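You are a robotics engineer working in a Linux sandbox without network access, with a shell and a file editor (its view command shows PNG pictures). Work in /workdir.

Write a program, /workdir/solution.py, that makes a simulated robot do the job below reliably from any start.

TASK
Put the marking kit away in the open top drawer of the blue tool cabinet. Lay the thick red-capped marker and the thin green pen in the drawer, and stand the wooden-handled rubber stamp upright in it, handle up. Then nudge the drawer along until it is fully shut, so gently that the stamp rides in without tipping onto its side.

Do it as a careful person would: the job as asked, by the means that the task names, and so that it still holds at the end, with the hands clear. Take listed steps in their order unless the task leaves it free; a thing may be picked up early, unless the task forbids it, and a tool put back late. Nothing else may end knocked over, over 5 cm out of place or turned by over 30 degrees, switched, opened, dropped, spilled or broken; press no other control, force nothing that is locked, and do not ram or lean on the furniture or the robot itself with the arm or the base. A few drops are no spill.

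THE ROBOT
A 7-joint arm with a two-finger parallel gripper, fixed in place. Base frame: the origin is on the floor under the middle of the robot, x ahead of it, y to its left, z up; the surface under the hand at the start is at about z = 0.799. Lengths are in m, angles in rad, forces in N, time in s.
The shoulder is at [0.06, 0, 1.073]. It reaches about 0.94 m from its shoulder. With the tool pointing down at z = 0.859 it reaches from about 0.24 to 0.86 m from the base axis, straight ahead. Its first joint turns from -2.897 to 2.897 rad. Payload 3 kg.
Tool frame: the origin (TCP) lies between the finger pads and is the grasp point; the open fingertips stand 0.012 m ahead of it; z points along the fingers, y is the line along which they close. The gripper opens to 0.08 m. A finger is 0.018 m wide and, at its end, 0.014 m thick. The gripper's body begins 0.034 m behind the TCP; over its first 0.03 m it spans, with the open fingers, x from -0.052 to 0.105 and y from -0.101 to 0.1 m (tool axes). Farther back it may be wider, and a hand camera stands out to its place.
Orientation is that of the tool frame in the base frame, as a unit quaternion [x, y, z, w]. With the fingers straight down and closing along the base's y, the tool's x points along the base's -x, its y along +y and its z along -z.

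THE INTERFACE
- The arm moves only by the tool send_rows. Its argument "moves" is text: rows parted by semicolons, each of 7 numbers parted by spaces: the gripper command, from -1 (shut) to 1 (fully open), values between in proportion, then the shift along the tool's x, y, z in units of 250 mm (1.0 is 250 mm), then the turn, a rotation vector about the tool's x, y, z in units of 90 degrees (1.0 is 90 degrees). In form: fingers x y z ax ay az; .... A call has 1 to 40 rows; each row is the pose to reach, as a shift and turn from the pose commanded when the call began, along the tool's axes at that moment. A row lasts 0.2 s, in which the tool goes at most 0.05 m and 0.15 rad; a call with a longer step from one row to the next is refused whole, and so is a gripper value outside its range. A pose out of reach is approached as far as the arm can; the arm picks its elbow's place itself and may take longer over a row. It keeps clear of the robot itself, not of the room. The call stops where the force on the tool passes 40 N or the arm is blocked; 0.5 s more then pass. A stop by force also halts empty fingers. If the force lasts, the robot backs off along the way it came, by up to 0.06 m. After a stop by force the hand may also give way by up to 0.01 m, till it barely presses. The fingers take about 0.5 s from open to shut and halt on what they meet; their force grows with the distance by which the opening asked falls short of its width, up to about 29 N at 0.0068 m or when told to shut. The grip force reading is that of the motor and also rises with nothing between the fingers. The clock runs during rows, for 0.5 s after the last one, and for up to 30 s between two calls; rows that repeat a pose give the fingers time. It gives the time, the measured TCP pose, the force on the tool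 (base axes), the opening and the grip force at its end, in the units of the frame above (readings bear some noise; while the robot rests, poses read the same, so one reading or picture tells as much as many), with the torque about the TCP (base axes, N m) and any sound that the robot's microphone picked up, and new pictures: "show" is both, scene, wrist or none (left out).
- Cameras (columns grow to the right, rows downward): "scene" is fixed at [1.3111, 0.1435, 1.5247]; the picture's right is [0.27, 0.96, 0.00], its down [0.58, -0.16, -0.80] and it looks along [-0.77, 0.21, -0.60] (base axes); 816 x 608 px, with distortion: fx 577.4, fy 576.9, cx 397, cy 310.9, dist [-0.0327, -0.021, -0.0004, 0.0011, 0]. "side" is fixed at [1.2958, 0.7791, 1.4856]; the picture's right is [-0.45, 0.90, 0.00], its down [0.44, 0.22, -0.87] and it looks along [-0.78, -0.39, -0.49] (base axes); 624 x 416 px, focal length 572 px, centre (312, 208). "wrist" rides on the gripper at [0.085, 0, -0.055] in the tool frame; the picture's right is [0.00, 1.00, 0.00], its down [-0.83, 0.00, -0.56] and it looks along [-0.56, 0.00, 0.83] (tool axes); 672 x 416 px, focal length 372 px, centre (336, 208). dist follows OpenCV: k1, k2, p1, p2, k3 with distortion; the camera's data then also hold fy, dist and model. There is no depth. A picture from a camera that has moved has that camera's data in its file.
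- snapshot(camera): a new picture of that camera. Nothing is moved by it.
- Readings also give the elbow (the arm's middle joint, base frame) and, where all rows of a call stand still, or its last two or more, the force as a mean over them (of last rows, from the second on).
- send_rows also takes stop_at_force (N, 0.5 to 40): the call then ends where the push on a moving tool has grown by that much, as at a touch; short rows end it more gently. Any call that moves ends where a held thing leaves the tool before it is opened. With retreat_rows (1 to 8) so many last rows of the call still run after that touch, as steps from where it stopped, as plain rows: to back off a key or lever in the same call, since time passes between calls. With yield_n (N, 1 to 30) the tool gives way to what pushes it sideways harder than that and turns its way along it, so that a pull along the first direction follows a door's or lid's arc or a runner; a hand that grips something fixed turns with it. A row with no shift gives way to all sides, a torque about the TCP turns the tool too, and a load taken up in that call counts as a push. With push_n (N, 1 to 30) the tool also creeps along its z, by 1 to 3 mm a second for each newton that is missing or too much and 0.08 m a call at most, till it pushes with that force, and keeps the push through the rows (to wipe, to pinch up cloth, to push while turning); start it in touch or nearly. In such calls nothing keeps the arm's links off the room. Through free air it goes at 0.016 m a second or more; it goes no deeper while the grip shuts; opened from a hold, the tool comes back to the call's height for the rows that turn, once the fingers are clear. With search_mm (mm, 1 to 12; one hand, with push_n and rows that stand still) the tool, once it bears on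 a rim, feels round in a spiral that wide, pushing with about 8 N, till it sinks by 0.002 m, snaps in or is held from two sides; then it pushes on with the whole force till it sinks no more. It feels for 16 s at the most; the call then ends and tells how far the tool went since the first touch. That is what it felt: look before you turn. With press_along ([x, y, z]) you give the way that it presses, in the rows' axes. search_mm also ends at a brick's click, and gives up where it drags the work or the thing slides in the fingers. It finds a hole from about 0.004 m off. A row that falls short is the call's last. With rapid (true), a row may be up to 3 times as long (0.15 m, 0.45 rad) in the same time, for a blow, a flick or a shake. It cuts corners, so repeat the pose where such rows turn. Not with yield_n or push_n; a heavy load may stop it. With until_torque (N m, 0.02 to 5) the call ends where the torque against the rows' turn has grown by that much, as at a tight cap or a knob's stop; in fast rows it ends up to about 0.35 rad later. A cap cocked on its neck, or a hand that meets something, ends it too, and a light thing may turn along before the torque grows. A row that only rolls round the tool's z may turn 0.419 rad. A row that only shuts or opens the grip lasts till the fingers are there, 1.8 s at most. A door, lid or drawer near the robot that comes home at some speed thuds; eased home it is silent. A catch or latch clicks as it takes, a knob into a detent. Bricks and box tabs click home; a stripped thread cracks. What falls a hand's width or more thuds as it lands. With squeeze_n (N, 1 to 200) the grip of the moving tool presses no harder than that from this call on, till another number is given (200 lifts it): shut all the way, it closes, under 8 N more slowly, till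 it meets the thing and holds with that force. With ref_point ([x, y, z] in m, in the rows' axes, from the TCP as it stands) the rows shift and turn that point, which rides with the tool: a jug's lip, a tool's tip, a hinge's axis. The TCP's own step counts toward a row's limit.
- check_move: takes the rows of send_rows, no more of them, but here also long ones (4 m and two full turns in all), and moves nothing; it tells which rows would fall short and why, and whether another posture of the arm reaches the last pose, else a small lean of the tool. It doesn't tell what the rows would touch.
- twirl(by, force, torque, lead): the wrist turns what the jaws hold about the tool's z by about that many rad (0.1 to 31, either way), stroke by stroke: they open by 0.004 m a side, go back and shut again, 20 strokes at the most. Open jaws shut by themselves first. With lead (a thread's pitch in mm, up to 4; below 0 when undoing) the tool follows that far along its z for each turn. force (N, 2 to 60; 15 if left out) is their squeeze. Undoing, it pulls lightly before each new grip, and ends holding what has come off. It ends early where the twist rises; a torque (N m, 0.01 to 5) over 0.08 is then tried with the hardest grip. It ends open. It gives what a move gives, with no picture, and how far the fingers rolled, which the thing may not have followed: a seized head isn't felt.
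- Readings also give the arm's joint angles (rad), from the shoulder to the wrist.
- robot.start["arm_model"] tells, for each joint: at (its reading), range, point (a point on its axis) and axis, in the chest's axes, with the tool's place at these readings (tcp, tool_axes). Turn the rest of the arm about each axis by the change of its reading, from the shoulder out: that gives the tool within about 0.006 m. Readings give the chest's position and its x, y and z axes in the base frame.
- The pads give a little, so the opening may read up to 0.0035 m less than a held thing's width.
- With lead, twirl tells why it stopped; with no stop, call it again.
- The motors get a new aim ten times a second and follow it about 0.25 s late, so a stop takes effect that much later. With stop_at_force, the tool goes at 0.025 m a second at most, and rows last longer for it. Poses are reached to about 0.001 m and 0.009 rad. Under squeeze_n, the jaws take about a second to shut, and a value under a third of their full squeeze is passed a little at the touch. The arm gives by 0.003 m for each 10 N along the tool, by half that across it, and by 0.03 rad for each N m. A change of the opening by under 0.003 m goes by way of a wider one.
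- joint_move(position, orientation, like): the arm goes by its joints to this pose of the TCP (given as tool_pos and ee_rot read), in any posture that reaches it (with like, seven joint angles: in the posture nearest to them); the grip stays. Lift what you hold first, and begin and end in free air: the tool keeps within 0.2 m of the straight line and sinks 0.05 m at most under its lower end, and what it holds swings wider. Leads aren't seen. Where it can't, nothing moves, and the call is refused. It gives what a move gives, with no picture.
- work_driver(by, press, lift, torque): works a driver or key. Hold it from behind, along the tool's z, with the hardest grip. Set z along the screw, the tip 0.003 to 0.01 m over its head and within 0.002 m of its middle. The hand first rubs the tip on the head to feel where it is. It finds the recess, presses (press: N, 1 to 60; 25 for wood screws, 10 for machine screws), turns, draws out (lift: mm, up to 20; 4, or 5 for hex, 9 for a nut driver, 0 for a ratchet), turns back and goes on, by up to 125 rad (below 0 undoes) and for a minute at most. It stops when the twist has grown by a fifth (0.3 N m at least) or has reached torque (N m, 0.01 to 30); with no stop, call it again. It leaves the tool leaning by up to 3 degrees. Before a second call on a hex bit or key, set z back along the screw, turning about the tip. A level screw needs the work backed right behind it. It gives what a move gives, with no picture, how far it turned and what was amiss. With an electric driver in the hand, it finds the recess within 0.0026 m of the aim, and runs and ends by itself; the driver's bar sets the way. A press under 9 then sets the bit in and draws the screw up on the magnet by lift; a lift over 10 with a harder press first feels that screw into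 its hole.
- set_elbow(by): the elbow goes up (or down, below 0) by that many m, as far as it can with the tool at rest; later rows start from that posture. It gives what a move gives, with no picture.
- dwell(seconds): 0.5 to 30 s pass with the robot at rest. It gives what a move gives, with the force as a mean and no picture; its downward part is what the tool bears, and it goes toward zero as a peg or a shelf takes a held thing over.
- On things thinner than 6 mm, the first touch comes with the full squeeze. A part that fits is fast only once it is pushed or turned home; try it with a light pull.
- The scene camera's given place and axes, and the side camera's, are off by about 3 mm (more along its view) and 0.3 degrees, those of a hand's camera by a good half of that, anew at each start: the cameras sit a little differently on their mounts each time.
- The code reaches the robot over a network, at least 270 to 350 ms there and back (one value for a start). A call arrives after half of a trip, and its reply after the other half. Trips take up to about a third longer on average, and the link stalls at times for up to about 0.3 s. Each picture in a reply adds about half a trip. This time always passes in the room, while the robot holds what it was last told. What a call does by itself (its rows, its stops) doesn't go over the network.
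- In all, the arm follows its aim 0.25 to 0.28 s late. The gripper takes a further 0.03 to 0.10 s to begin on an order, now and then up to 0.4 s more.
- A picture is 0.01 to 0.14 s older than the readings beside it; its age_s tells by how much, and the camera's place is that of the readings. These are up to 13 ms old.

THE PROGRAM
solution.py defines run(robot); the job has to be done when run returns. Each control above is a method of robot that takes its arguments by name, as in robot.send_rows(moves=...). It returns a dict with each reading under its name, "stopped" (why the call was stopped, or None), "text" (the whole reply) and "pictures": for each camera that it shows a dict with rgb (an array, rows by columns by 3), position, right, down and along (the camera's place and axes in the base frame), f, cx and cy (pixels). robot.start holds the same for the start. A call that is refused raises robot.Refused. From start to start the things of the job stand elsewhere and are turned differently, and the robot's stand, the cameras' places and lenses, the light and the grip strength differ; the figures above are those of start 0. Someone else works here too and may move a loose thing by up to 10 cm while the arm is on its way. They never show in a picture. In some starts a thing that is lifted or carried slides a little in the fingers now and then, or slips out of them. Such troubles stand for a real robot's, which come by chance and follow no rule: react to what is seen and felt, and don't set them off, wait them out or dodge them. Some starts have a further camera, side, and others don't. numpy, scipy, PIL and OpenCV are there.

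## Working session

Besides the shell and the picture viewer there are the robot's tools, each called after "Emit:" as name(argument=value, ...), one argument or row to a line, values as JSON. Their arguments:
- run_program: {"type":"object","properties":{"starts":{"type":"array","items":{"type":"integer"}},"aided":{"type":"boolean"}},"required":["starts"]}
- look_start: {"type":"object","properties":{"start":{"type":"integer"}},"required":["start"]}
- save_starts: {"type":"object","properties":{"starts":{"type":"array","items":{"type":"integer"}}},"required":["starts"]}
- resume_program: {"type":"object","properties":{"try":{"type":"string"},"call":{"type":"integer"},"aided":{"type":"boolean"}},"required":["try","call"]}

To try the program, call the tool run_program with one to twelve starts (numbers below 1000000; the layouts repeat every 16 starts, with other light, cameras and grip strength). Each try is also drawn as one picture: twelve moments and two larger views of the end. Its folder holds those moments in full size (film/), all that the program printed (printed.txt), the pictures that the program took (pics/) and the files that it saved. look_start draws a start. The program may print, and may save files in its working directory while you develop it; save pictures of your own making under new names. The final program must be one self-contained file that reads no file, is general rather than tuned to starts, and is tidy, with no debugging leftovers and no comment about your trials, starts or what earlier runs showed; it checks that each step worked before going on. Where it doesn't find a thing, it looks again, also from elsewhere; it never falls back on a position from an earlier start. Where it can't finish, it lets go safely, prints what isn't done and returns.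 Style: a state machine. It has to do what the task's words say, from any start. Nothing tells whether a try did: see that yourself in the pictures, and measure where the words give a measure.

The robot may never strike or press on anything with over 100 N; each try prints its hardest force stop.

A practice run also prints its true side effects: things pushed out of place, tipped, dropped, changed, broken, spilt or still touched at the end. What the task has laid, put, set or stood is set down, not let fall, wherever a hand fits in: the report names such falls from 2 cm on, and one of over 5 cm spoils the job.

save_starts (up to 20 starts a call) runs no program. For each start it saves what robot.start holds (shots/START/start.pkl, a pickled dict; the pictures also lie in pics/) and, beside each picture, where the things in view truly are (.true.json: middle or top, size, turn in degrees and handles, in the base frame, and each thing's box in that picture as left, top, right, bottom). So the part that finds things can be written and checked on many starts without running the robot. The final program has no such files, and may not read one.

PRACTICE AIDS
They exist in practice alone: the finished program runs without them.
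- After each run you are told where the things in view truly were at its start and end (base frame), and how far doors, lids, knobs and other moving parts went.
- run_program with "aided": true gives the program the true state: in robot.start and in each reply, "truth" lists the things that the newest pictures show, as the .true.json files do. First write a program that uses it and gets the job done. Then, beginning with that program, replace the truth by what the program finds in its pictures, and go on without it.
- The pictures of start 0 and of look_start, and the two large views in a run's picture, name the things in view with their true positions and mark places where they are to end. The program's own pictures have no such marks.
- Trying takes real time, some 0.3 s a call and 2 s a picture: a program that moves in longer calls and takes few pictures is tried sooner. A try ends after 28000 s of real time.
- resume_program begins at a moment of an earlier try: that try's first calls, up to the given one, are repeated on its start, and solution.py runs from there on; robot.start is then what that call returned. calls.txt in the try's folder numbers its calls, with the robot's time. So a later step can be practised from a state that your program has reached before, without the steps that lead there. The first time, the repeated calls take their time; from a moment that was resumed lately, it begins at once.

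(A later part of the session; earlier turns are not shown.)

```bash
cd /workdir && cat src/a_head.py src/c_plan.py
```

```text
"""Put the marking kit away in the tool cabinet's top drawer and ease the drawer shut.

The cabinet and the three things are found by fitting their shapes to the pictures.
Grips, resting places, viewpoints and routes are chosen among sampled candidates by
reach and clearance. A state machine (class Job) does the steps and checks each one.
Lengths are in m, angles in rad, forces in N; places are in the base frame unless noted.
"""
import collections
import copy
import enum
import functools
import itertools
from dataclasses import dataclass
from typing import NamedTuple

import cv2
import numpy as np
from scipy.spatial import KDTree
from scipy.spatial.transform import Rotation

UP = np.array([0.0, 0.0, 1.0])


# --------------------------------------------------------------------------- geometry

def unit(vectors):
    return vectors / (np.linalg.norm(vectors, axis=-1, keepdims=True) + 1e-12)


def dot(a, b):
    return (a * b).sum(-1)


def angle_between(a, b):
    return np.arccos(np.clip(dot(a, b), -1, 1))


def wrapped(angle):
    return (angle + np.pi) % (2 * np.pi) - np.pi


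def turn(rotvec):
    return Rotation.from_rotvec(rotvec).as_matrix()


def yawed(angle):
    return turn(np.multiply.outer(angle, UP))


def swing(start, end):
    """The smallest rotation that takes one direction to another."""
    normal = np.cross(start, end)
    return turn(unit(normal) * np.arctan2(np.linalg.norm(normal), start @ end))


def grid(*values):
    """All combinations of the given values, one per row."""
    return np.array(list(itertools.product(*values)), float)


class Frame(NamedTuple):
    place: np.ndarray
    axes: np.ndarray

    def outward(self, points):
        return np.asarray(points) @ self.axes.T + self.place

    def inward(self, points):
        return (np.asarray(points) - self.place) @ self.axes

    def carrying(self, inner):
        return Frame(self.outward(inner.place), self.axes @ inner.axes)

    def seen_from(self, outer):
        return Frame(outer.inward(self.place), outer.axes.T @ self.axes)


def corners(box):
    """A box is given by its spans: ((x0, x1), (y0, y1), (z0, z1))."""
    return grid(*box)


def solids(frame, boxes):
    """The corners of each box, a little enlarged, in the base frame."""
    return [frame.outward(corners([(min(span) - 0.002, max(span) + 0.002) for span in box])) for box in boxes]


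def skin(box, spacing):
    """Points all over the faces of a box."""
    points = grid(*(np.linspace(a, b, int(np.ceil(abs(b - a) / spacing)) + 1) for a, b in box))
    return points[np.isclose(points[:, :, None], box).any((1, 2))]


def box_distance(boxes, points):
    """Signed distance of points from the nearest of some boxes, all in one frame."""
    coordinates = np.ascontiguousarray(np.moveaxis(np.atleast_2d(points), -1, 0), np.float32)
    nearest = np.inf
    for box in boxes:
        x, y, z = (np.abs(values - float(a + b) / 2) - abs(float(b - a)) / 2
                   for values, (a, b) in zip(coordinates, box))
        outside = np.sqrt(np.maximum(x, 0) ** 2 + np.maximum(y, 0) ** 2 + np.maximum(z, 0) ** 2)
        nearest = np.minimum(nearest, outside + np.minimum(np.maximum(np.maximum(x, y), z), 0))
    return nearest


def climb(score, start, steps, halvings):
    """Pattern search for the parameters with the highest score."""
    best, top = np.array(start, float), score(np.array(start, float))
    moves = np.diag(steps)
    moves = [*moves, *(a + sign * b for a, b in itertools.combinations(moves, 2) for sign in (1, -1))]
    for level in range(halvings + 1):
        for _ in range(12):
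            before = top
            for move, sign in itertools.product(moves, (1, -1)):
                guess = best + sign * move / 2 ** level
                value = score(guess)
                if value > top:
                    best, top = guess, value
            if top == before:
                break
    return best, top


# --------------------------------------------------------------------------- the arm's shape and reach
# A stance is a pose of the tool as six numbers: x, y, z, its heading about the vertical,
# and its roll and pitch away from pointing down. Headings are not wrapped, so that going
# evenly from one stance to another turns the last joint the way round that it can go.

DOWN = np.diag([-1.0, 1.0, -1.0])
SHOULDER = np.array([0.06, 0.0, 1.073])
UPPER_ARM, FOREARM, FOREARM_BEND, WRIST_OFFSET, HAND_LENGTH = 0.3266, 0.3928, 0.2116, 0.088, 0.207
EASY_REACH, FULL_REACH = 0.685, 0.713
LAST_JOINT_MIDDLE, LAST_JOINT_SWING = -0.785, 2.86
FULL_OPENING = 0.08
WRIST_CAMERA = Frame(np.array([0.085, 0.0, -0.055]), turn([0, -0.596, 0]) @ yawed(np.pi / 2))
HAND_BOXES = (((-0.026, 0.026), (-0.102, 0.102), (-0.055, -0.034)), ((-0.033, 0.033), (-0.104, 0.104), (-0.12, -0.055)),
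              ((-0.053, -0.03), (-0.018, 0.018), (-0.088, -0.048)), ((0.07, 0.112), (-0.02, 0.02), (-0.09, -0.05)),
              ((0.033, 0.07), (-0.008, 0.008), (-0.105, -0.07)))
HAND_POINTS = np.vstack([skin(box, 0.021) for box in HAND_BOXES])
FLANGE_BALLS = np.array([[0, 0, -0.15], [0, 0, -0.2], [0, 0, -0.25], [-0.03, -0.03, -0.15]])


def finger_boxes(opening):
    half = opening / 2
    tip, root = (0.009, 0, 0.014, (-0.01, 0.012)), (0.011, 0.008, 0.026, (-0.036, -0.012))
    return [((-depth, depth), (side * (half + inner), side * (half + outer)), height)
            for side in (1, -1) for depth, inner, outer, height in (tip, root)]


@functools.lru_cache(maxsize=None)
def finger_points(opening):
    return np.vstack([skin(box, 0.01) for box in finger_boxes(opening)])


def axes_of(stances):
    lean = np.concatenate([stances[..., 4:6], np.zeros_like(stances[..., :1])], -1)
    return yawed(stances[..., 3]) @ DOWN @ turn(lean)


def frame_of(stance):
    return Frame(stance[:3], axes_of(stance))


def placed(points, stances):
    """Points of the tool frame, in the base frame for each of the stances."""
    return points @ axes_of(stances).transpose(0, 2, 1) + stances[:, None, :3]


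class Posture(NamedTuple):
    elbow: np.ndarray
    wrist: np.ndarray
    wrist_axis: np.ndarray
    stretch: np.ndarray
    twist: np.ndarray
    bend: np.ndarray
    last_joint: np.ndarray


def posture(places, axes):
    """How the arm holds the tool with its elbow up."""
    x, y, z = np.moveaxis(axes, -1, 0)
    flange = places - HAND_LENGTH * z
    forearm = unit(flange - SHOULDER)
    for _ in range(5):
        offset = unit(forearm - dot(forearm, z)[..., None] * z)
        wrist = flange - WRIST_OFFSET * offset
        stretch = np.linalg.norm(wrist - SHOULDER, axis=-1)
        ahead = unit(wrist - SHOULDER)
        above = unit(UP - ahead[..., 2:] * ahead)
        rise, dip = (np.arccos(np.clip((a * a + stretch ** 2 - b * b) / (2 * a * stretch), -1, 1))[..., None]
                     for a, b in ((UPPER_ARM, FOREARM), (FOREARM, UPPER_ARM)))
        forearm = np.cos(dip + FOREARM_BEND) * ahead - np.sin(dip + FOREARM_BEND) * above
    elbow = SHOULDER + UPPER_ARM * (np.cos(rise) * ahead + np.sin(rise) * above)
    wrist_axis = np.cross(z, offset)
    twist, bend = angle_between(wrist_axis, np.cross(ahead, above)), angle_between(forearm, z)
    last_joint = LAST_JOINT_MIDDLE + wrapped(np.arctan2(dot(offset, y), -dot(offset, x)) - LAST_JOINT_MIDDLE)
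    return Posture(elbow, wrist, wrist_axis, stretch, twist, bend, last_joint)


def stances_of(places, axes, last_joint=None):
    """The stances for poses of the tool."""
    level_z = axes[..., 2, :]
    lean = np.stack([level_z[..., 1], -level_z[..., 0], np.zeros(level_z.shape[:-1])], -1)
    lean = -unit(lean) * np.arccos(np.clip(-level_z[..., 2:], -1, 1))
    level = axes @ turn(-lean)
    heading = np.arctan2(-level[..., 1, 0], -level[..., 0, 0])
    if last_joint is None:
        last_joint = posture(places, axes).last_joint
    expected = np.arctan2(places[..., 1], places[..., 0] - SHOULDER[0]) - last_joint
    return np.concatenate([places, (expected + wrapped(heading - expected))[..., None], lean[..., :2]], -1)


def strain(stances):
    """0 for an easy posture, rising to 1 at the arm's limits."""
    arm = posture(stances[:, :3], axes_of(stances))
    return np.maximum.reduce([
        np.zeros(len(stances)),
        (arm.stretch - EASY_REACH) / (FULL_REACH - EASY_REACH),
        (0.29 - np.linalg.norm((arm.wrist - SHOULDER)[:, :2], axis=1)) / 0.10,
        (0.35 - np.linalg.norm((stances[:, :3] - SHOULDER)[:, :2], axis=1)) / 0.09,
        (arm.twist - 1.0) / 0.7,
        (0.6 - arm.bend) / 0.35,
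        (arm.bend - 2.2) / 0.3,
        (np.abs(arm.last_joint - LAST_JOINT_MIDDLE) - (LAST_JOINT_SWING - 0.55)) / 0.4])


def within_reach(stances, stretch=FULL_REACH - 0.0005):
    """Draw stances that lie too far out toward the shoulder."""
    stances = np.array(stances, float)
    for _ in range(2):
        arm = posture(stances[..., :3], axes_of(stances))
        stances[..., :2] -= unit((arm.wrist - SHOULDER)[..., :2]) * np.maximum(arm.stretch - stretch, 0)[..., None]
    return stances


def backed(stances, distance):
    """The stances moved back along the fingers."""
    return stances - distance * np.concatenate([axes_of(stances)[..., 2], np.zeros_like(stances[..., :3])], -1)


def lifted(stance, height):
    return within_reach(stance + [0, 0, height, 0, 0, 0])


def overhead(stance, height):
    """The stance straight above, as far as the reach allows, and leaning no more than is easy."""
    return within_reach([*stance[:2], height, stance[3], *np.clip(stance[4:], -1, 1)], FULL_REACH - 0.005)


def between(start, goal, shares):
    return within_reach(start + np.outer(shares, goal - start))


def limbs(stances):
    """Balls round the wrist and the forearm: middles for each stance, and radii."""
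    arm = posture(stances[:, :3], axes_of(stances))
    wrist = arm.wrist[:, None] + arm.wrist_axis[:, None] * np.array([-0.055, 0, 0.055])[:, None]
    forearm = arm.wrist[:, None] + (arm.elbow - arm.wrist)[:, None] * np.array([0.25, 0.5, 0.75, 1])[:, None]
    middles = np.concatenate([placed(FLANGE_BALLS, stances), wrist, forearm], 1)
    return middles, np.repeat([0.052, 0.062, 0.08], [4, 3, 4])


# --------------------------------------------------------------------------- planning

AMPLE = 0.02        # more room than this is no better
HOVER = 0.09        # how far before a grip the hand stops to look
TIP_GAP = 0.001     # left between fingertips and a surface
KNOB_DEPTH = 0.003  # how far past the middle of the stamp's knob the TCP goes


class Held(NamedTuple):
    shape: Shape
    frame: Frame        # in the tool frame
    width: float        # between the fingers

    @property
    def points(self):
        return self.frame.outward(self.shape.skin)

    @property
    def release_opening(self):
        return min(self.width + (0.03 if self.shape.stands else 0.018), FULL_OPENING)


class Room:
    """What the arm has to keep clear of."""

    def __init__(self, cabinet, things, opening=None):
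        self.cabinet, self.things = cabinet, things
        self.inward = np.append(cabinet.frame.axes[:, 1], np.zeros(3))      # moves a stance the way the drawer shuts
        out = cabinet.opening if opening is None else opening
        across, inner = (-HALF_WIDTH, HALF_WIDTH), DRAWER_HALF_WIDTH
        panel = (-out - HANDLE_DEPTH, -out + PANEL_THICKNESS)
        self.floors = [(across, (0, DEPTH), (LINTEL_Z, TOP_Z)), ((-inner, inner), (-out, DEPTH), (0.7, DRAWER_Z))]
        self.walls = [
            (across, (0, RIM_WIDTH), (LINTEL_Z, RIM_Z)),                # the front rim
            (across, (DEPTH - RIM_WIDTH, DEPTH), (LINTEL_Z, RIM_Z)),    # the back rim
            (across, (0, DEPTH), (LINTEL_Z, LINTEL_Z)),                 # the underside of the top
            (across, (DRAWER_LENGTH - out, DEPTH), (0, LINTEL_Z)),      # the drawer's back
            ((-inner - 0.02, inner + 0.02), panel, (0.7, PANEL_Z)),     # the drawer's front with its handle
            ((-2, 2), (DEPTH + 0.01, 1), (0, 3)),                       # the room's wall
            ((-2, -HALF_WIDTH - 0.34), (0, 1), (0, 3))]                 # the shelving
        for side in (1, -1):                                            # the sides of rim, cabinet and drawer
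            self.walls += [((side * (HALF_WIDTH - RIM_WIDTH), side * HALF_WIDTH), (0, DEPTH), (LINTEL_Z, RIM_Z)),
                           ((side * inner, side * HALF_WIDTH), (0, DEPTH), (0, LINTEL_Z)),
                           ((side * inner, side * (inner + 0.02)), (-out, 0), (0.7, DRAWER_SIDE_Z))]
        # Glassware hardly shows in pictures, so the part of the top that is beyond the kit is shunned.
        kit = [cabinet.frame.inward(seen.frame.place)[0] for seen in things.values() if seen.surface == "top"]
        self.walls.append(((max([0.0, *kit]) + 0.125, HALF_WIDTH + 0.1), (0.02, DEPTH), (TOP_Z, TOP_Z + 0.17)))

    def without(self, *shapes):
        room = copy.copy(self)
        room.things = {shape: seen for shape, seen in self.things.items() if shape not in shapes}
        return room

    def including(self, shape, seen):
        room = self.without(shape)
        room.things[shape] = seen
        return room

    def from_things(self, points):
        gaps = [box_distance(shape.boxes, seen.frame.inward(points)) - 0.001 - 0.007 * seen.distance
                for shape, seen in self.things.items()]
        return np.min([np.ones(points.shape[:-1]), *gaps], 0)

    def distance(self, points):
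        """From the nearest wall or thing."""
        return np.minimum(box_distance(self.walls, self.cabinet.frame.inward(points)) - 0.002, self.from_things(points))

    def height(self, points):
        """From the nearest surface that things lie on."""
        return box_distance(self.floors, self.cabinet.frame.inward(points))

    def from_cloth(self, points):
        return KDTree(self.cabinet.cloth).query(points, distance_upper_bound=0.05)[0]

    def spare(self, stances, opening, held=None, landing=True):
        """The room left at each stance, AMPLE at most. For a landing, fingertips and load may go down to a surface."""
        tips = finger_points(opening) if held is None else np.vstack([finger_points(opening), held.points])
        tips = placed(tips, stances)
        height = self.height(tips).min(1)
        if landing:
            height = np.where(height > -0.003, AMPLE, height)
        balls, radii = limbs(stances)
        body = np.concatenate([placed(HAND_POINTS, stances), balls], 1)
        radii = np.concatenate([np.full(len(HAND_POINTS), 0.003), radii])
        gaps = np.minimum(self.distance(body), self.height(body)) - radii
        return np.minimum.reduce([height, self.distance(tips).min(1), gaps.min(1), np.full(len(stances), AMPLE)])

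    def leg_spare(self, start, goal, opening, held, landing):
        count = int(max(np.linalg.norm((goal - start)[:3]) / 0.015, np.linalg.norm((goal - start)[3:]) / 0.12)) + 2
        stances = between(start, goal, np.linspace(0, 1, count))
        if strain(stances).max() > max(1.0, strain(stances[:1])[0]) + 0.05:
            return -1.0
        return self.spare(stances, opening, held, landing).min()

    def route(self, start, goal, opening, held=None):
        """Stances that lead up, across and down to the goal. None if there is no way.

        A load is carried as low as is safe; the empty hand passes over whatever may stand on the top."""
        heights = [1.065, 1.1, 1.13, 1.17, 1.22]
        if held is not None or np.linalg.norm((goal - start)[:2]) < 0.03:
            low = (0.85, 0.87, 0.9, 0.93, 0.965, 1.0, 1.015, 1.03, 1.045)
            heights = [0.0, *(height for height in (*low, *heights) if height > max(start[2], goal[2]) - 0.005)]
        least = min(0.0, self.spare(start[None], opening, held)[0]) - 0.002
        best, most = None, least
        for height in heights:
            corner = [stance if stance[2] > height - 0.005 else overhead(stance, height) for stance in (start, goal)]
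            upright = min(self.leg_spare(start, corner[0], opening, held, True),
                          self.leg_spare(corner[1], goal, opening, held, True))
            if upright < least:
                continue
            spare = self.leg_spare(*corner, opening, held, False)
            if spare > most + 0.002:
                best, most = [*corner, goal], spare
            if spare > AMPLE - 0.003:
                break
        return best


def crowding(spare):
    return np.where(spare > 0, 1.5 * (1 - spare / AMPLE) ** 2, np.inf)


def effort(stances):
    value = strain(stances)
    return np.where(value <= 1, value ** 2, np.inf)


def cheapest(costs, surcharge, most, batch=80):
    """Indices in the order of cost plus surcharge; the surcharge is worked out only as far as needed."""
    order = np.argsort(costs)[:np.isfinite(costs).sum()]
    totals = np.full(len(costs), np.inf)
    for first in range(0, len(order), batch):
        chosen = order[first:first + batch]
        totals[chosen] = costs[chosen] + surcharge(chosen)
        bound = costs[order[first + batch]] if first + batch < len(order) else np.inf
        while totals.min() < bound:
            index = totals.argmin()
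            totals[index] = np.inf
            yield index
            most -= 1
            if most == 0:
                return


def travel(stances, start):
    change = stances - start
    return 0.3 * np.linalg.norm(change[:, :3], axis=1) + 0.08 * np.linalg.norm(change[:, 3:], axis=1)


def likeness(stances, shunned, radius):
    """How much each stance is like some that are to be shunned."""
    return sum(np.maximum(1 - np.abs(wrapped(stances[:, 3] - stance[3])), 0)
               * (np.linalg.norm(stances[:, :3] - stance[:3], axis=1) < radius) for stance in shunned)


class Destination(NamedTuple):
    surface: str
    rest: int
    spots: np.ndarray   # x, y and the turn away from the drawer's travel, in the cabinet's frame
    costs: np.ndarray


def spots_on(cabinet, surface, margin):
    (left, right), (front, back), _ = cabinet.surfaces()[surface]
    back = back if surface == "top" else 0.0
    return grid(np.arange(left + 0.06, right - 0.05, 0.03), np.arange(front + margin, back - 0.06, 0.03),
                np.radians(np.arange(0, 360, 15)))


def in_drawer(room, shape, rest):
    """The stamp goes in the middle, the rods beside it. Lengthwise to the travel, none rolls or tips easily."""
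    spots = spots_on(room.cabinet, "drawer", 0.08)
    x, y, skew = spots.T
    aside = 4 * np.abs(x) if shape.stands else 8 * np.maximum(0.15 - np.abs(x), 0)
    middle = (PANEL_THICKNESS - room.cabinet.opening) / 2
    return Destination("drawer", rest, spots, aside + 2 * np.abs(y - middle) + 0.6 * np.abs(np.sin(skew)))


def on_top(room, shape, rest):
    """Out of the way of the other things."""
    spots = spots_on(room.cabinet, "top", 0.05)
    free = room.without(shape).from_things(room.cabinet.frame.outward(spots * [1, 1, 0] + TOP_Z * UP))
    return Destination("top", rest, spots, 30 * np.maximum(0.16 - free, 0) + 3 * np.abs(spots[:, 1] - DEPTH / 3))


def righted_rest(room, shape):
    return shape.rests[room.things[shape].rest].righted


def for_standing_up(room, shape, start):
    """Places in the drawer from which the fallen stamp, lying as it does, could be stood up."""
    cabinet, rest = room.cabinet, room.things[shape].rest
    tipped, height, _, righted = shape.rests[rest]
    places = grid([0, -0.08, 0.08], [(PANEL_THICKNESS - cabinet.opening) / 2], np.radians([0, 180, 45, 135, 225, 315]))

    def is_handy(spot):
        frame = Frame(np.array([*spot[:2], DRAWER_Z + height]), yawed(np.pi / 2 + spot[2]) @ tipped)
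        then = room.including(shape, Sighting(cabinet.frame.carrying(frame), "drawer", rest, 1.5))
        return any(plan_grip(then, shape, start, where(then, shape, righted)) for where in (in_drawer, on_top))

    spots = np.reshape(list(itertools.islice(filter(is_handy, places), 4)), (-1, 3))
    return Destination("drawer", rest, spots, 0.3 * np.arange(len(spots)))


class Grip(NamedTuple):
    stance: np.ndarray
    opening: float
    held: Held
    on_surface: bool    # whether the fingertips go right down, as for a thin thing


def grip_options(shape, rest, wanted_rest):
    """Rows of: which hold, the heading away from its direction, roll, pitch, skew, and the play of each finger."""
    if shape.stands and rest == 0:
        return grid([0], np.radians(np.arange(0, 360, 10)), [0], np.radians(np.arange(-50, 61, 5)), [0], [0.02, 0.012])
    if rest != wanted_rest:
        return grid([0], [0, np.pi], [0], np.radians(np.arange(-60, 61, 5)),
                    [0, -0.25, 0.25, -0.5, 0.5], [0.014, 0.007])
    holds = shape.rests[rest].holds
    roll = 7 * holds[0].width
    return grid(range(len(holds)), [0, np.pi], [0, -roll, roll], np.radians(np.linspace(-25, 50, 10)),
                [0, -0.3, 0.3, -0.55, 0.55, -0.8, 0.8], [0.011, 0.006])


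def grips(room, shape, start, wanted_rest, shunned):
    """Ways to grip a thing, the best first."""
    seen = room.things[shape]
    floor = room.cabinet.surfaces()[seen.surface][2][0]
    which, heading, roll, pitch, skew, play = grip_options(shape, seen.rest, wanted_rest).T
    point, along, width, aligns = (np.array(values)[which.astype(int)] for values in zip(*shape.rests[seen.rest].holds))
    along = along @ seen.frame.axes.T
    opening = np.minimum(2 * play + (width + 0.018 * np.abs(np.sin(skew))) / np.cos(skew), FULL_OPENING)
    spots = seen.frame.outward(point)
    axes = axes_of(np.column_stack([spots, np.arctan2(along[:, 1], along[:, 0]) + heading + skew, roll, pitch]))
    tip = np.column_stack([np.full(len(axes), 0.009), opening / 2 + 0.014, np.full(len(axes), 0.012)])
    room_below = (spots[:, 2] - floor - TIP_GAP - dot(np.abs(axes[:, 2]), tip)) / -axes[:, 2, 2]
    stances = stances_of(spots + np.minimum(room_below, KNOB_DEPTH)[:, None] * axes[..., 2], axes)

    up_later = seen.frame.axes @ shape.rests[wanted_rest].axes[2]
    lean_now, lean_later = (angle_between(-axes[..., 2], up) for up in (UP, up_later))
    costs = (8 * np.linalg.norm(point, axis=1) + 0.6 * (lean_now ** 2 + lean_later ** 2) + 0.6 * (roll != 0)
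             + 2 * np.abs(skew) + 0.3 * (play < play.max()) + 0.15 * np.abs(np.sin(heading))
             + 0.7 * np.minimum(pitch, 0) ** 2 + effort(stances) + travel(stances, start)
             + likeness(stances, shunned, 0.015))
    costs[lean_later > 1.6] = np.inf
    others, own, swivel = room.without(shape), seen.frame.outward(shape.skin), skew * aligns

    def surcharge(chosen):
        local = (own - stances[chosen, None, :3]) @ axes[chosen]
        spare, cloth, astride = np.empty((3, len(chosen)))
        for gap in np.unique(opening[chosen]):
            same = opening[chosen] == gap
            group = stances[chosen[same]]
            spare[same] = np.minimum(others.spare(group, gap), others.spare(backed(group, 0.02), gap))
            cloth[same] = room.from_cloth(placed(finger_points(gap), group)).min(1)
            astride[same] = box_distance(finger_boxes(gap), local[same]).min(1)
        palm = box_distance(HAND_BOXES, local).min(1)
        swung = (own - spots[chosen, None]) @ yawed(-swivel[chosen]) + spots[chosen, None]
        blocked = (astride < 0.002) | ((swivel[chosen] != 0) & (others.distance(swung).min(1) < 0.002))
        return crowding(np.minimum(spare, 2 * palm - 0.006)) + np.where(blocked, np.inf, 3 * (cloth < 0.007))

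    for index in cheapest(costs, surcharge, 25):
        from_spot = Frame(seen.frame.place - spots[index], seen.frame.axes)
        gripped = Frame(spots[index], yawed(swivel[index])).carrying(from_spot)
        held = Held(shape, gripped.seen_from(frame_of(stances[index])), width[index])
        yield Grip(stances[index], opening[index], held, shape is PEN)


def levelled(tool_axes, held, rest):
    """The tool's axes, turned as little as brings the held thing into that way of resting."""
    return swing(tool_axes @ held.frame.axes @ held.shape.rests[rest].axes[2], UP) @ tool_axes


def lowest_height(axes, held, floor):
    """The TCP's height at which the fingertips can just be opened without scraping the floor."""
    return floor + 2 * TIP_GAP - (axes[..., 2, :] @ finger_points(held.release_opening).T).min(-1)


def landing_height(axes, held, floor, rest):
    """The TCP's height at which the held thing is down."""
    resting = floor + held.shape.rests[rest].height - axes[..., 2, :] @ held.frame.place
    return np.maximum(resting, lowest_height(axes, held, floor))


def landings(room, held, start, destination):
    """Stances that set the held thing down, well apart from other things; the best first."""
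    cabinet, (surface, rest, spots, costs) = room.cabinet, destination
    if not len(spots):
        return
    floor = cabinet.surfaces()[surface][2][0]
    tool_axes = levelled(axes_of(start), held, rest)
    length = tool_axes @ held.frame.axes @ held.shape.rests[rest].axes[0]
    axes = yawed(cabinet.stand[2] + np.pi / 2 + spots[:, 2] - np.arctan2(length[1], length[0])) @ tool_axes
    places = cabinet.frame.outward(spots) - axes @ held.frame.place
    places[:, 2] = landing_height(axes, held, floor, rest)
    stances = stances_of(places, axes)
    if placed(HAND_POINTS, stances[:1])[..., 2].min() < floor:
        return

    def surcharge(chosen):
        load = placed(held.points, stances[chosen])
        clear = np.minimum(room.distance(load), room.from_cloth(load)).min(1)
        spare = np.minimum(*(room.spare(backed(stances[chosen], by), held.release_opening) for by in (0.0, 0.05)))
        return 2 * crowding(np.minimum(spare, (clear - 0.015) / 2.5))

    for index in cheapest(costs + effort(stances) + 2 * travel(stances, start), surcharge, 12):
        yield stances[index]


def drawn_out(room, held, start):
    """Where a load from the back of the drawer is first pulled to, clear of the top's front edge."""
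    depth = room.cabinet.frame.inward(start[:3])[1] + 0.11
    goal = within_reach(start - depth * room.inward)
    needed = depth > 0 and start[2] < DRAWER_SIDE_Z
    return goal if needed and room.leg_spare(start, goal, held.width, held, True) > 0 else start


def carry_route(room, held, start, destination):
    """The way to just above the best landing that can be reached. None if there is none."""
    start = drawn_out(room, held, start)
    for landing in landings(room, held, start, destination):
        route = room.route(start, lifted(landing, 0.02), held.width, held)
        if route:
            return [start, *route]
    return None


def plan_grip(room, shape, start, destination, shunned=()):
    """The best grip that can be reached and from which the thing can be taken to the destination, or None."""
    for grip in grips(room, shape, start, destination.rest, shunned):
        if (room.route(start, backed(grip.stance, HOVER), FULL_OPENING)
                and carry_route(room.without(shape), grip.held, lifted(grip.stance, 0.025), destination)):
            return grip
    return None


def viewpoints(room, points, start, shunned=()):
    """Stances from which the wrist camera shows the points, the best first; away from the shunned ones."""
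    distance, heading, pitch = grid([0.24, 0.3, 0.36, 0.42, 0.5], np.radians(np.arange(0, 360, 15)),
                                    np.radians([-10, 0, 12, 24, 36])).T
    axes = axes_of(np.column_stack([np.zeros((len(pitch), 3)), heading, np.zeros(len(pitch)), pitch]))
    aim = unit(WRIST_CAMERA.axes @ [0, -0.12, 1])
    places = points.mean(0) - distance[:, None] * (axes @ aim) - axes @ WRIST_CAMERA.place
    stances = within_reach(stances_of(places, axes), EASY_REACH)
    local = WRIST_CAMERA.inward((points - stances[:, None, :3]) @ axes)
    u, v = np.moveaxis(local[..., :2] / np.maximum(local[..., 2:], 1e-3), -1, 0)
    eyes = placed(WRIST_CAMERA.place[None], stances)
    framed = (np.abs(u) < 0.87) & (v > -0.53) & (v < np.where(np.abs(u) < 0.33, 0.53, 0.25))
    shown = framed & room.cabinet.in_sight(eyes, points)
    sight = unit(eyes[:, 0] - points.mean(0))
    costs = (4 * (1 - shown.mean(1)) + 1.5 * distance + 1.5 * (1 - sight[:, 2])
             + effort(stances) + travel(stances, start) + likeness(stances, shunned, 0.2))

    def surcharge(chosen):
        return 3 * crowding(room.spare(stances[chosen], FULL_OPENING, landing=False))

    for index in cheapest(costs, surcharge, 12):
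        yield stances[index]


def nudges(room, start):
    """Stances in which the shut fingertips just touch the handle's lip, the best first."""
    cabinet = room.cabinet
    x, lean, heading = grid(np.arange(-0.15, 0.151, 0.05), [0.3, 0.42, 0.55], [np.pi / 2, -np.pi / 2]).T
    axes = turn(np.outer(lean, [1, 0, 0])) @ yawed(heading) @ DOWN
    tips = corners(((-0.009, 0.009), (0, 0), (0.012, 0.012))) @ axes.transpose(0, 2, 1)
    leading = tips[np.arange(len(x)), tips[..., 1].argmax(1)]
    lip = np.column_stack([x, np.full(len(x), -cabinet.opening - HANDLE_DEPTH), np.full(len(x), HANDLE_LIP_Z)])
    stances = stances_of(cabinet.frame.outward(lip - leading), cabinet.frame.axes @ axes)
    shut, runs = Room(cabinet, {}, opening=0.0), np.linspace(-0.04, cabinet.opening + 0.02, 12)
    costs = (3 * np.abs(x) + np.abs(lean - 0.42) + travel(stances, start)
             + np.max([effort(stances + run * room.inward) for run in runs], 0)
             + crowding(shut.spare(stances + (cabinet.opening - 0.025) * room.inward, 0.0)))
    return [stances[index] for index in np.argsort(costs) if np.isfinite(costs[index])]
```

```bash
cd /workdir && cat src/d_job.py
```

```text
# --------------------------------------------------------------------------- moving the arm

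class Setback(Exception):
    """A step did not work; the job goes on from what is then seen."""


class Arm:
    """The robot, moved by stances."""

    SHIFT_UNIT, TURN_UNIT, ROW_TIME, MOST_ROWS = 0.25, np.pi / 2, 0.2, 40
    CEILING = 1.2       # the hand need not be lifted any higher

    def __init__(self, robot):
        self.robot, self.reading = robot, robot.start
        self.opening = FULL_OPENING

    @property
    def tool(self):
        return Frame(np.array(self.reading["tool_pos"]), Rotation.from_quat(self.reading["ee_rot"]).as_matrix())

    @property
    def last_joint(self):
        return self.reading["joint angles"][6]

    @property
    def stance(self):
        return stances_of(*self.tool, last_joint=self.last_joint)

    @property
    def width(self):
        return self.reading["grip_width"]

    def send(self, steps, openings, **options):
        """Send rows of shifts and turns. Returns why the call was stopped, or None."""
        fingers = 2 * np.array(openings) / FULL_OPENING - 1
        rows = np.column_stack([fingers, steps[:, :3] / self.SHIFT_UNIT, steps[:, 3:] / self.TURN_UNIT])
        moves = ";".join(" ".join(f"{value:.5f}" for value in row) for row in rows)
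        self.reading = self.robot.send_rows(moves=moves, **options)
        self.opening = openings[-1]
        return self.reading["stopped"]

    def follow(self, stances, **options):
        tool = self.tool
        turns = Rotation.from_matrix(tool.axes.T @ axes_of(stances)).as_rotvec()
        steps = np.column_stack([tool.inward(stances[:, :3]), turns])
        return self.send(steps, [self.opening] * len(steps), **options)

    def glide(self, goal, speed=0.2):
        """Go to a stance through free air, easing in and out; speed is the highest on the way."""
        start = self.stance
        shift = np.linalg.norm((goal - start)[:3])
        rotation = np.abs((goal - start)[3]) + np.linalg.norm((goal - start)[4:])
        if shift < 0.0015 and rotation < 0.012:
            return
        count = int(np.ceil(1.5 * max(shift, rotation * 0.32) / (speed * self.ROW_TIME))) + 1
        if count > self.MOST_ROWS or rotation > 2.6:
            self.glide(between(start, goal, [0.5])[0], speed)
            self.glide(goal, speed)
            return
        shares = np.arange(1, count + 1) / count
        stopped = self.follow(between(start, goal, shares ** 2 * (3 - 2 * shares)))
        if stopped:
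            raise Setback(f"the move was {stopped}")

    def feel(self, goal, speed, force):
        """Go slowly toward a stance till the push grows by that force. Returns why it stopped early, or None."""
        start = self.stance
        count = int(np.clip(np.ceil(np.linalg.norm((goal - start)[:3]) / (speed * self.ROW_TIME)), 2, self.MOST_ROWS))
        return self.follow(between(start, goal, np.arange(1, count + 1) / count), stop_at_force=force)

    def fingers(self, opening, step=0.02):
        """Open or shut the fingers where the tool is, by that much in each row."""
        if abs(opening - self.opening) > 0.001:
            count = max(1, int(abs(opening - self.width) / step))
            openings = [*np.linspace(self.width, opening, count + 1)[1:].clip(0, FULL_OPENING), opening]
            self.send(np.zeros((len(openings), 6)), openings)

    def rise(self, height, speed):
        self.glide(lifted(self.stance, np.clip(self.CEILING - self.stance[2], 0, height)), speed)

    def withdraw(self):
        """Draw the fingers back from what is between them, lift the hand and open it."""
        if self.stance[2] < self.CEILING:
            self.glide(within_reach(backed(self.stance, 0.045)), 0.06)
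            self.rise(0.06, 0.1)
        self.fingers(FULL_OPENING)

    def keep_elbow_up(self):
        sag = posture(*self.tool).elbow[2] - self.reading["elbow"][2]
        if sag > 0.02:
            self.reading = self.robot.set_elbow(by=float(sag))

    def view(self, camera, reply=None):
        """A picture without what the robot itself hides; a new one unless a reply is given."""
        picture = (reply or self.robot.snapshot(camera=camera))["pictures"][camera]
        hiding = solids(self.tool, finger_boxes(self.width))
        if camera != "wrist":
            middles, radii = limbs(self.stance[None])
            ball = unit(skin(((-1, 1),) * 3, 1))
            hiding += solids(self.tool, HAND_BOXES)
            hiding += [middle + radius * ball for middle, radius in zip(middles[0], radii)]
        return View(picture).without(hiding)


# --------------------------------------------------------------------------- the job

class State(enum.Enum):
    LOCATE = enum.auto()      # find the cabinet and its open drawer
    SURVEY = enum.auto()      # look over the top from close by
    CHOOSE = enum.auto()      # decide what to move next, and by which grip
    SEARCH = enum.auto()      # look for a thing whose place isn't known well
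    APPROACH = enum.auto()    # hover before the thing and look again
    GRIP = enum.auto()
    CARRY = enum.auto()
    SET_DOWN = enum.auto()
    INSPECT = enum.auto()     # see that all three are in the drawer as asked
    NUDGE = enum.auto()
    CONFIRM = enum.auto()     # see that the drawer is shut
    RECOVER = enum.auto()
    GIVE_UP = enum.auto()
    END = enum.auto()


class Move(NamedTuple):
    shape: Shape
    seen: Sighting
    grip: Grip
    destination: Destination


class Job:
    """Each state has a method of its name, which returns the next state."""

    MOST_STEPS, MOST_SETBACKS, MOST_GRIPS, MOST_LOOKS, MOST_NUDGES = 400, 40, 16, 7, 4
    RUN_UP = 0.03           # how far before the handle the nudge begins
    SAFE_TILT = 0.22        # from which the stamp rights itself when let go
    SHUT_WITHIN = 0.007     # a gap that can't be told from none
    SEARCH_AREAS = (("top", (-HALF_WIDTH, 0.0)), ("drawer", (-DRAWER_HALF_WIDTH, DRAWER_HALF_WIDTH)),
                    ("top", (0.0, HALF_WIDTH)))

    def __init__(self, robot):
        self.arm = Arm(robot)
        self.fixed_cameras = [name for name in robot.start["pictures"] if name != "wrist"]
        self.views = []             # of the whole room, while the cabinet isn't found
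        self.cabinet = None
        self.things = {}            # the newest sighting of each thing that is not in the hand
        self.from_afar = {}         # the newest sighting of each thing by each fixed camera
        self.order = list(KIT)      # a thing for which room is being made comes first
        self.laid = set()           # what the hand has set down in the drawer
        self.abandoned = set()
        self.looks = {shape: [] for shape in KIT}       # stances from which a thing was looked for in vain
        self.unreached = []         # goals on the way to which the empty hand was stopped
        self.failed_grips = []
        self.tries = collections.Counter()
        self.sought = self.move = self.held = None
        self.closing = self.felt_home = self.shut = False

    def run(self):
        state = State.LOCATE
        while state is not State.END:
            if not (self.may_try("steps", self.MOST_STEPS) and self.tries["setbacks"] <= self.MOST_SETBACKS):
                state = State.GIVE_UP
            try:
                state = getattr(self, "do_" + state.name.lower())()
            except (Setback, self.arm.robot.Refused) as setback:
                print(f"{state.name.lower()}: {setback}")
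                self.tries["setbacks"] += 1
                state = State.END if state is State.GIVE_UP else State.RECOVER
        undone = [f"the {shape.name} is not put away" for shape in KIT if not self.is_stowed(shape)]
        undone += [] if self.shut else ["the drawer is not shut"]
        print("Not done: " + "; ".join(undone) + "." if undone else "The kit is put away and the drawer is shut.")

    def may_try(self, what, most):
        self.tries[what] += 1
        return self.tries[what] <= most

    # ----- what is known

    @property
    def room(self):
        return Room(self.cabinet, dict(self.things))

    def is_sighted(self, shape):
        return shape in self.things and self.things[shape].distance < NEAR

    def rests_in_drawer(self, shape):
        return shape in self.things and self.things[shape].surface == "drawer" and self.things[shape].rest == 0

    def is_stowed(self, shape):
        return shape in self.laid and self.rests_in_drawer(shape)

    def unsighted(self):
        return [shape for shape in KIT if shape not in self.abandoned and not self.is_sighted(shape)]

    def doubt(self, shape):
        """Take what is known of a thing as a mere hint, so that it is looked at anew."""
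        if shape in self.things:
            self.things[shape] = self.things[shape]._replace(distance=NEAR)

    def look(self, cameras=()):
        """Bring all places up to date. Returns the wrist camera's view and the things that it shows."""
        view = self.arm.view("wrist")
        self.cabinet.add_marks(view)
        self.cabinet.settle()
        self.cabinet.add_cloth(view)
        sighted, shown = {shape: self.things[shape] for shape in KIT if self.is_sighted(shape)}, set()
        for shape, seen, views in find_things(view, self.cabinet, sighted):
            if seen and (seen.distance < NEAR or shape not in sighted):
                self.things[shape] = seen
                shown.add(shape)
            elif shape in self.things and is_gone(views, shape, self.things[shape]):
                del self.things[shape]
        for camera in cameras:
            self.look_from_afar(camera, self.arm.view(camera), set(KIT) - shown)
        return view, shown

    def look_from_afar(self, camera, view, unshown):
        """Let a fixed camera give hints on things that have moved where the wrist camera doesn't see them."""
        for shape, seen, views in find_things(view, self.cabinet, {}):
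            if seen is None or match(views[seen.surface], shape, seen.frame).visible < 0.85:
                continue
            known, before = self.things.get(shape), self.from_afar.get((camera, shape))
            self.from_afar[camera, shape] = seen
            changed = before is None or apart(shape, seen, before) > 0.012
            if shape in unshown and changed and (known is None or apart(shape, seen, known) > 0.028):
                self.things[shape] = seen._replace(distance=max(seen.distance, NEAR))

    # ----- steps that several states use

    def go(self, goals):
        """Take the empty hand to the first of the goals to which there is a way. Returns whether there was one."""
        routes = (self.room.route(self.arm.stance, goal, self.arm.width) for goal in goals)
        route = next(filter(None, routes), None)
        if route is None:
            return False
        self.unreached.append(route[-1])
        for stance in route:
            self.arm.glide(stance)
        self.unreached.pop()
        self.arm.keep_elbow_up()
        return True

    def aim_at(self, points, shunned=()):
        """Point the wrist camera at some points, if there is a way to a viewpoint."""
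        self.go(viewpoints(self.room, points, self.arm.stance, [*shunned, *self.unreached]))
        self.arm.fingers(FULL_OPENING)

    def stretch_of(self, surface, across):
        """Points all over a stretch of the top or of the drawer."""
        _, (front, back), (height, _) = self.cabinet.surfaces()[surface]
        along = np.linspace(front, back, 7) if surface == "top" else np.linspace(front + 0.03, back - 0.04, 7)
        return self.cabinet.frame.outward(grid(np.linspace(*across, 7), along, [height]))

    def destinations(self, room, shape):
        """Where a thing may be taken next, the most direct way first."""
        yield in_drawer(room, shape, righted_rest(room, shape))
        rest = room.things[shape].rest
        if rest > 0:
            yield on_top(room, shape, righted_rest(room, shape))
            if next(grips(room, shape, self.arm.stance, rest, ()), None):
                yield for_standing_up(room, shape, self.arm.stance)

    def plan(self, room, shape, destinations=None):
        shunned = self.failed_grips + [backed(stance, -HOVER) for stance in self.unreached]
        if self.tries[shape] < self.MOST_GRIPS:
            for destination in destinations or self.destinations(room, shape):
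                grip = plan_grip(room, shape, self.arm.stance, destination, shunned)
                if grip:
                    return Move(shape, room.things[shape], grip, destination)
        return None

    def moves(self, shape):
        """Plans for a thing, and then for what is in its way; None for each that can't be made."""
        room = self.room
        yield self.plan(room, shape)
        if self.rests_in_drawer(shape):
            return
        others = [other for other in room.things if other is not shape]
        for blockers in (*([other] for other in others), others):
            if self.plan(room.without(*blockers), shape):
                for other in blockers:
                    # Putting it aside keeps the listed order; if that has not helped, it is put away first.
                    if self.is_stowed(other) or not self.tries[other]:
                        yield self.plan(room, other, [on_top(room, other, righted_rest(room, other))])
                    if not self.is_stowed(other):
                        yield self.plan(room, other)

    def check_places(self, cameras=()):
        """Make sure that the things near the hand are still where they were."""
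        before = dict(self.things)
        self.look(cameras)
        for shape, known in before.items():
            now = self.things.get(shape)
            near = any(np.linalg.norm(seen.frame.place - self.arm.tool.place) < 0.25 for seen in (known, now) if seen)
            if near and (now is None or now.rest != known.rest or apart(shape, now, known) > 0.012):
                raise Setback(f"the {shape.name} is not where it was")

    def is_holding(self):
        return self.held is not None and self.arm.opening == 0 and self.arm.width > 0.4 * self.held.width

    def check_hold(self):
        if not self.is_holding():
            raise Setback(f"the {self.held.shape.name} is no longer in the fingers")

    def set_down(self, surface, rest):
        """Lower the held thing till it is felt to touch or the fingertips are down, and let it go."""
        arm, held, floor = self.arm, self.held, self.cabinet.surfaces()[surface][2][0]
        height = landing_height(arm.tool.axes, held, floor, rest)
        lowest = max(height - 0.01, lowest_height(arm.tool.axes, held, floor))
        for force in (3, 6):
            arm.feel(lifted(arm.stance, lowest - arm.stance[2]), 0.004, force)
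            self.check_hold()
            if arm.stance[2] < height + 0.006:
                break
        place = np.append(arm.tool.outward(held.frame.place)[:2], floor + held.shape.rests[rest].height)
        axes = levelled(arm.tool.axes, held, rest) @ held.frame.axes
        self.things[held.shape] = Sighting(Frame(place, axes), surface, rest, 0.3)
        if not held.shape.rests[rest].lasts:
            self.doubt(held.shape)
        if surface == "drawer":
            self.laid.add(held.shape)
        arm.fingers(held.release_opening, 0.004)
        self.held = None
        arm.withdraw()

    # ----- the states

    def do_locate(self):
        arm = self.arm
        reply = None if self.views else arm.robot.start
        views = {camera: arm.view(camera, reply) for camera in (*self.fixed_cameras, "wrist")}
        self.views += views.values()
        cabinet = Cabinet.find(self.views)
        openings = [cabinet.drawer_opening(view) for view in self.views] if cabinet else []
        openings = [opening for opening in openings if opening is not None]
        if not openings:
            if not self.may_try("turns", 3):
                print("no cabinet with an open drawer is to be seen")
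                return State.GIVE_UP
            joint = LAST_JOINT_MIDDLE + 1.6 * (2 - self.tries["turns"])
            arm.glide(lifted(arm.stance, 0.03) + [0, 0, 0, arm.last_joint - joint, 0, 0])
            return State.LOCATE
        self.cabinet, cabinet.opening = cabinet, float(np.median(openings))
        for camera in self.fixed_cameras:
            self.look_from_afar(camera, views[camera], KIT)
        return State.SURVEY

    def do_survey(self):
        places = [seen.frame.place for seen in self.things.values() if seen.surface == "top"]
        across = [self.cabinet.frame.inward(place)[0] for place in places]
        middle = np.clip(np.mean(across or [0.0]), 0.17 - HALF_WIDTH, HALF_WIDTH - 0.17)
        self.aim_at(self.stretch_of("top", (middle - 0.17, middle + 0.17)))
        self.look()
        return State.CHOOSE

    def do_choose(self):
        if self.unsighted():
            self.sought = self.unsighted()[0]
            return State.SEARCH
        todo = [shape for shape in self.order if not self.is_stowed(shape) and shape not in self.abandoned]
        if not todo:
            return State.GIVE_UP if self.abandoned else State.INSPECT
        move = next(filter(None, self.moves(todo[0])), None)
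        if move:
            if move.shape is not todo[0]:
                self.order.sort(key=lambda shape: shape is not todo[0])
            self.move = move
            return State.APPROACH
        if self.may_try(("second look", todo[0]), 2):
            self.doubt(todo[0])
        elif self.rests_in_drawer(todo[0]):
            print(f"the {todo[0].name} is left in the drawer as it fell")
            self.laid.add(todo[0])
        else:
            print(f"there is no way to grip the {todo[0].name}")
            self.abandoned.add(todo[0])
        return State.CHOOSE

    def do_search(self):
        shape, looks = self.sought, self.looks[self.sought]
        hint = self.things.get(shape)
        if hint:
            points = hint.frame.outward(shape.anchor) + grid([-0.08, 0, 0.08], [-0.08, 0, 0.08], [0])
        else:
            points = self.stretch_of(*self.SEARCH_AREAS[len(looks) % len(self.SEARCH_AREAS)])
        self.aim_at(points, looks)
        self.things.pop(shape, None)
        self.look(self.fixed_cameras)
        looks.append(self.arm.stance)
        if self.is_sighted(shape):
            looks.clear()
        elif len(looks) >= self.MOST_LOOKS:
            print(f"the {shape.name} is nowhere to be seen")
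            self.abandoned.add(shape)
        return State.CHOOSE

    def do_approach(self):
        shape = self.move.shape
        if not self.go([within_reach(backed(self.move.grip.stance, HOVER))]):
            raise Setback(f"there is no way to the {shape.name}")
        self.arm.fingers(FULL_OPENING)
        self.look(self.fixed_cameras[:1])
        before, state = self.move, self.do_choose()
        same = state is State.APPROACH and self.move.shape is shape and apart(shape, self.move.seen, before.seen) < 0.02
        return State.GRIP if same else state

    def do_grip(self):
        arm, shape, grip = self.arm, self.move.shape, self.move.grip
        if not self.go([within_reach(backed(grip.stance, HOVER))]):
            raise Setback(f"there is no way to the {shape.name}")
        arm.fingers(grip.opening)
        arm.glide(within_reach(backed(grip.stance, 0.045)), 0.08)
        self.check_places(self.fixed_cameras[:1])
        self.tries[shape] += 1
        close = backed(grip.stance, 0.008)
        if arm.feel(close, 0.02, 5) and np.linalg.norm((arm.stance - close)[:3]) > 0.004:
            self.failed_grips.append(grip.stance)
            raise Setback("the hand met something on the way down")
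        self.check_places()
        arm.feel(lifted(grip.stance, -0.005) if grip.on_surface else grip.stance, 0.004, 3)
        miss = frame_of(grip.stance).inward(arm.tool.place)
        arm.fingers(0.0, 0.005)
        if not 0.6 * grip.held.width < arm.width < grip.held.width + 0.008:
            self.failed_grips.append(grip.stance)
            raise Setback(f"the fingers did not close on the {shape.name}")
        self.held = grip.held._replace(frame=Frame(grip.held.frame.place - miss * [1, 0, 1], grip.held.frame.axes))
        self.laid.discard(shape)
        del self.things[shape]
        arm.rise(0.025, 0.06)
        return State.CARRY

    def do_carry(self):
        self.check_hold()
        room, shape = self.room, self.held.shape
        for destination in (self.move.destination, on_top(room, shape, self.move.destination.rest)):
            route = carry_route(room, self.held, self.arm.stance, destination)
            if route:
                self.move = self.move._replace(destination=destination)
                for stance in route:
                    self.arm.glide(stance, 0.15)
                    self.check_hold()
                return State.SET_DOWN
        raise Setback(f"there is no way to carry the {shape.name}")

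    def do_set_down(self):
        arm, (shape, frame, _), (surface, rest, *_) = self.arm, self.held, self.move.destination
        if shape.stands and rest == shape.rests[self.move.seen.rest].righted:
            seen = fit_held(arm.view("wrist"), shape, arm.tool, frame)
            if seen and seen.axes[:, 2] @ frame.axes[:, 2] < np.cos(self.SAFE_TILT) and self.may_try("levelling", 8):
                self.held = self.held._replace(frame=seen)
                return State.CARRY
        self.set_down(surface, rest)
        if shape not in self.look()[1]:
            self.doubt(shape)
        return State.CHOOSE

    def do_inspect(self):
        across = [self.cabinet.frame.inward(seen.frame.place)[0] for seen in self.things.values()]
        self.aim_at(self.stretch_of("drawer", (min(across) - 0.05, max(across) + 0.05)))
        view, shown = self.look()
        self.cabinet.opening = self.cabinet.drawer_opening(view) or self.cabinet.opening
        if shown != set(KIT) and self.may_try("inspections", 1):
            for shape in set(KIT) - shown:
                self.doubt(shape)
        self.closing = not self.unsighted() and all(map(self.is_stowed, KIT))
        return State.NUDGE if self.closing else State.CHOOSE

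    def do_nudge(self):
        """Touch the handle softly, walk the drawer in at an even pace, and creep up to its stop."""
        arm, cabinet, inward = self.arm, self.cabinet, self.room.inward
        if not self.may_try("nudges", self.MOST_NUDGES):
            return State.GIVE_UP
        arm.fingers(0.0)
        if not self.go(stance - self.RUN_UP * inward for stance in nudges(self.room, arm.stance)):
            raise Setback("there is no way to the drawer's handle")
        home = arm.stance + (self.RUN_UP + cabinet.opening) * inward
        for gap, speed in ((cabinet.opening - 0.015, 0.008), (0.025, 0.025), (-0.015, 0.006)):
            goal = home - gap * inward
            if (goal - arm.stance) @ inward > 0.002 and arm.feel(goal, speed, 6 + 4 * self.tries["nudges"]):
                break
        cabinet.opening = max((home - arm.stance) @ inward, 0.0)
        self.felt_home = cabinet.opening < self.SHUT_WITHIN
        arm.glide(arm.stance - 0.04 * inward, 0.06)
        arm.rise(0.12, 0.15)
        return State.CONFIRM

    def do_confirm(self):
        cabinet = self.cabinet
        handle = grid([-0.12, 0, 0.12], np.array([-0.08, 0.02]) - cabinet.opening, [HANDLE_Z])
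        self.aim_at(cabinet.frame.outward(handle))
        view = self.arm.view("wrist")
        cabinet.add_marks(view)
        cabinet.settle()
        opening = cabinet.drawer_opening(view)
        self.shut = self.felt_home and (opening is None or opening < self.SHUT_WITHIN)
        if self.shut:
            return State.END
        cabinet.opening = max(cabinet.opening, opening or 0.0)
        return State.NUDGE

    def do_recover(self):
        arm = self.arm
        if self.cabinet is None:
            return State.LOCATE
        if self.is_holding():
            arm.rise(0.03, 0.06)
            return State.CARRY if self.may_try("resumed carries", 10) else State.GIVE_UP
        self.held = None
        arm.fingers(max(arm.opening, 0.04), 0.01)
        arm.withdraw()
        if self.closing:
            return State.CONFIRM
        self.look(self.fixed_cameras)
        return State.CHOOSE

    def do_give_up(self):
        if self.is_holding():
            surface = "top" if self.cabinet.frame.inward(self.arm.tool.place)[1] > 0 else "drawer"
            self.set_down(surface, self.move.seen.rest)
        else:
            self.arm.withdraw()
        return State.END


def run(robot):
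    Job(robot).run()
```

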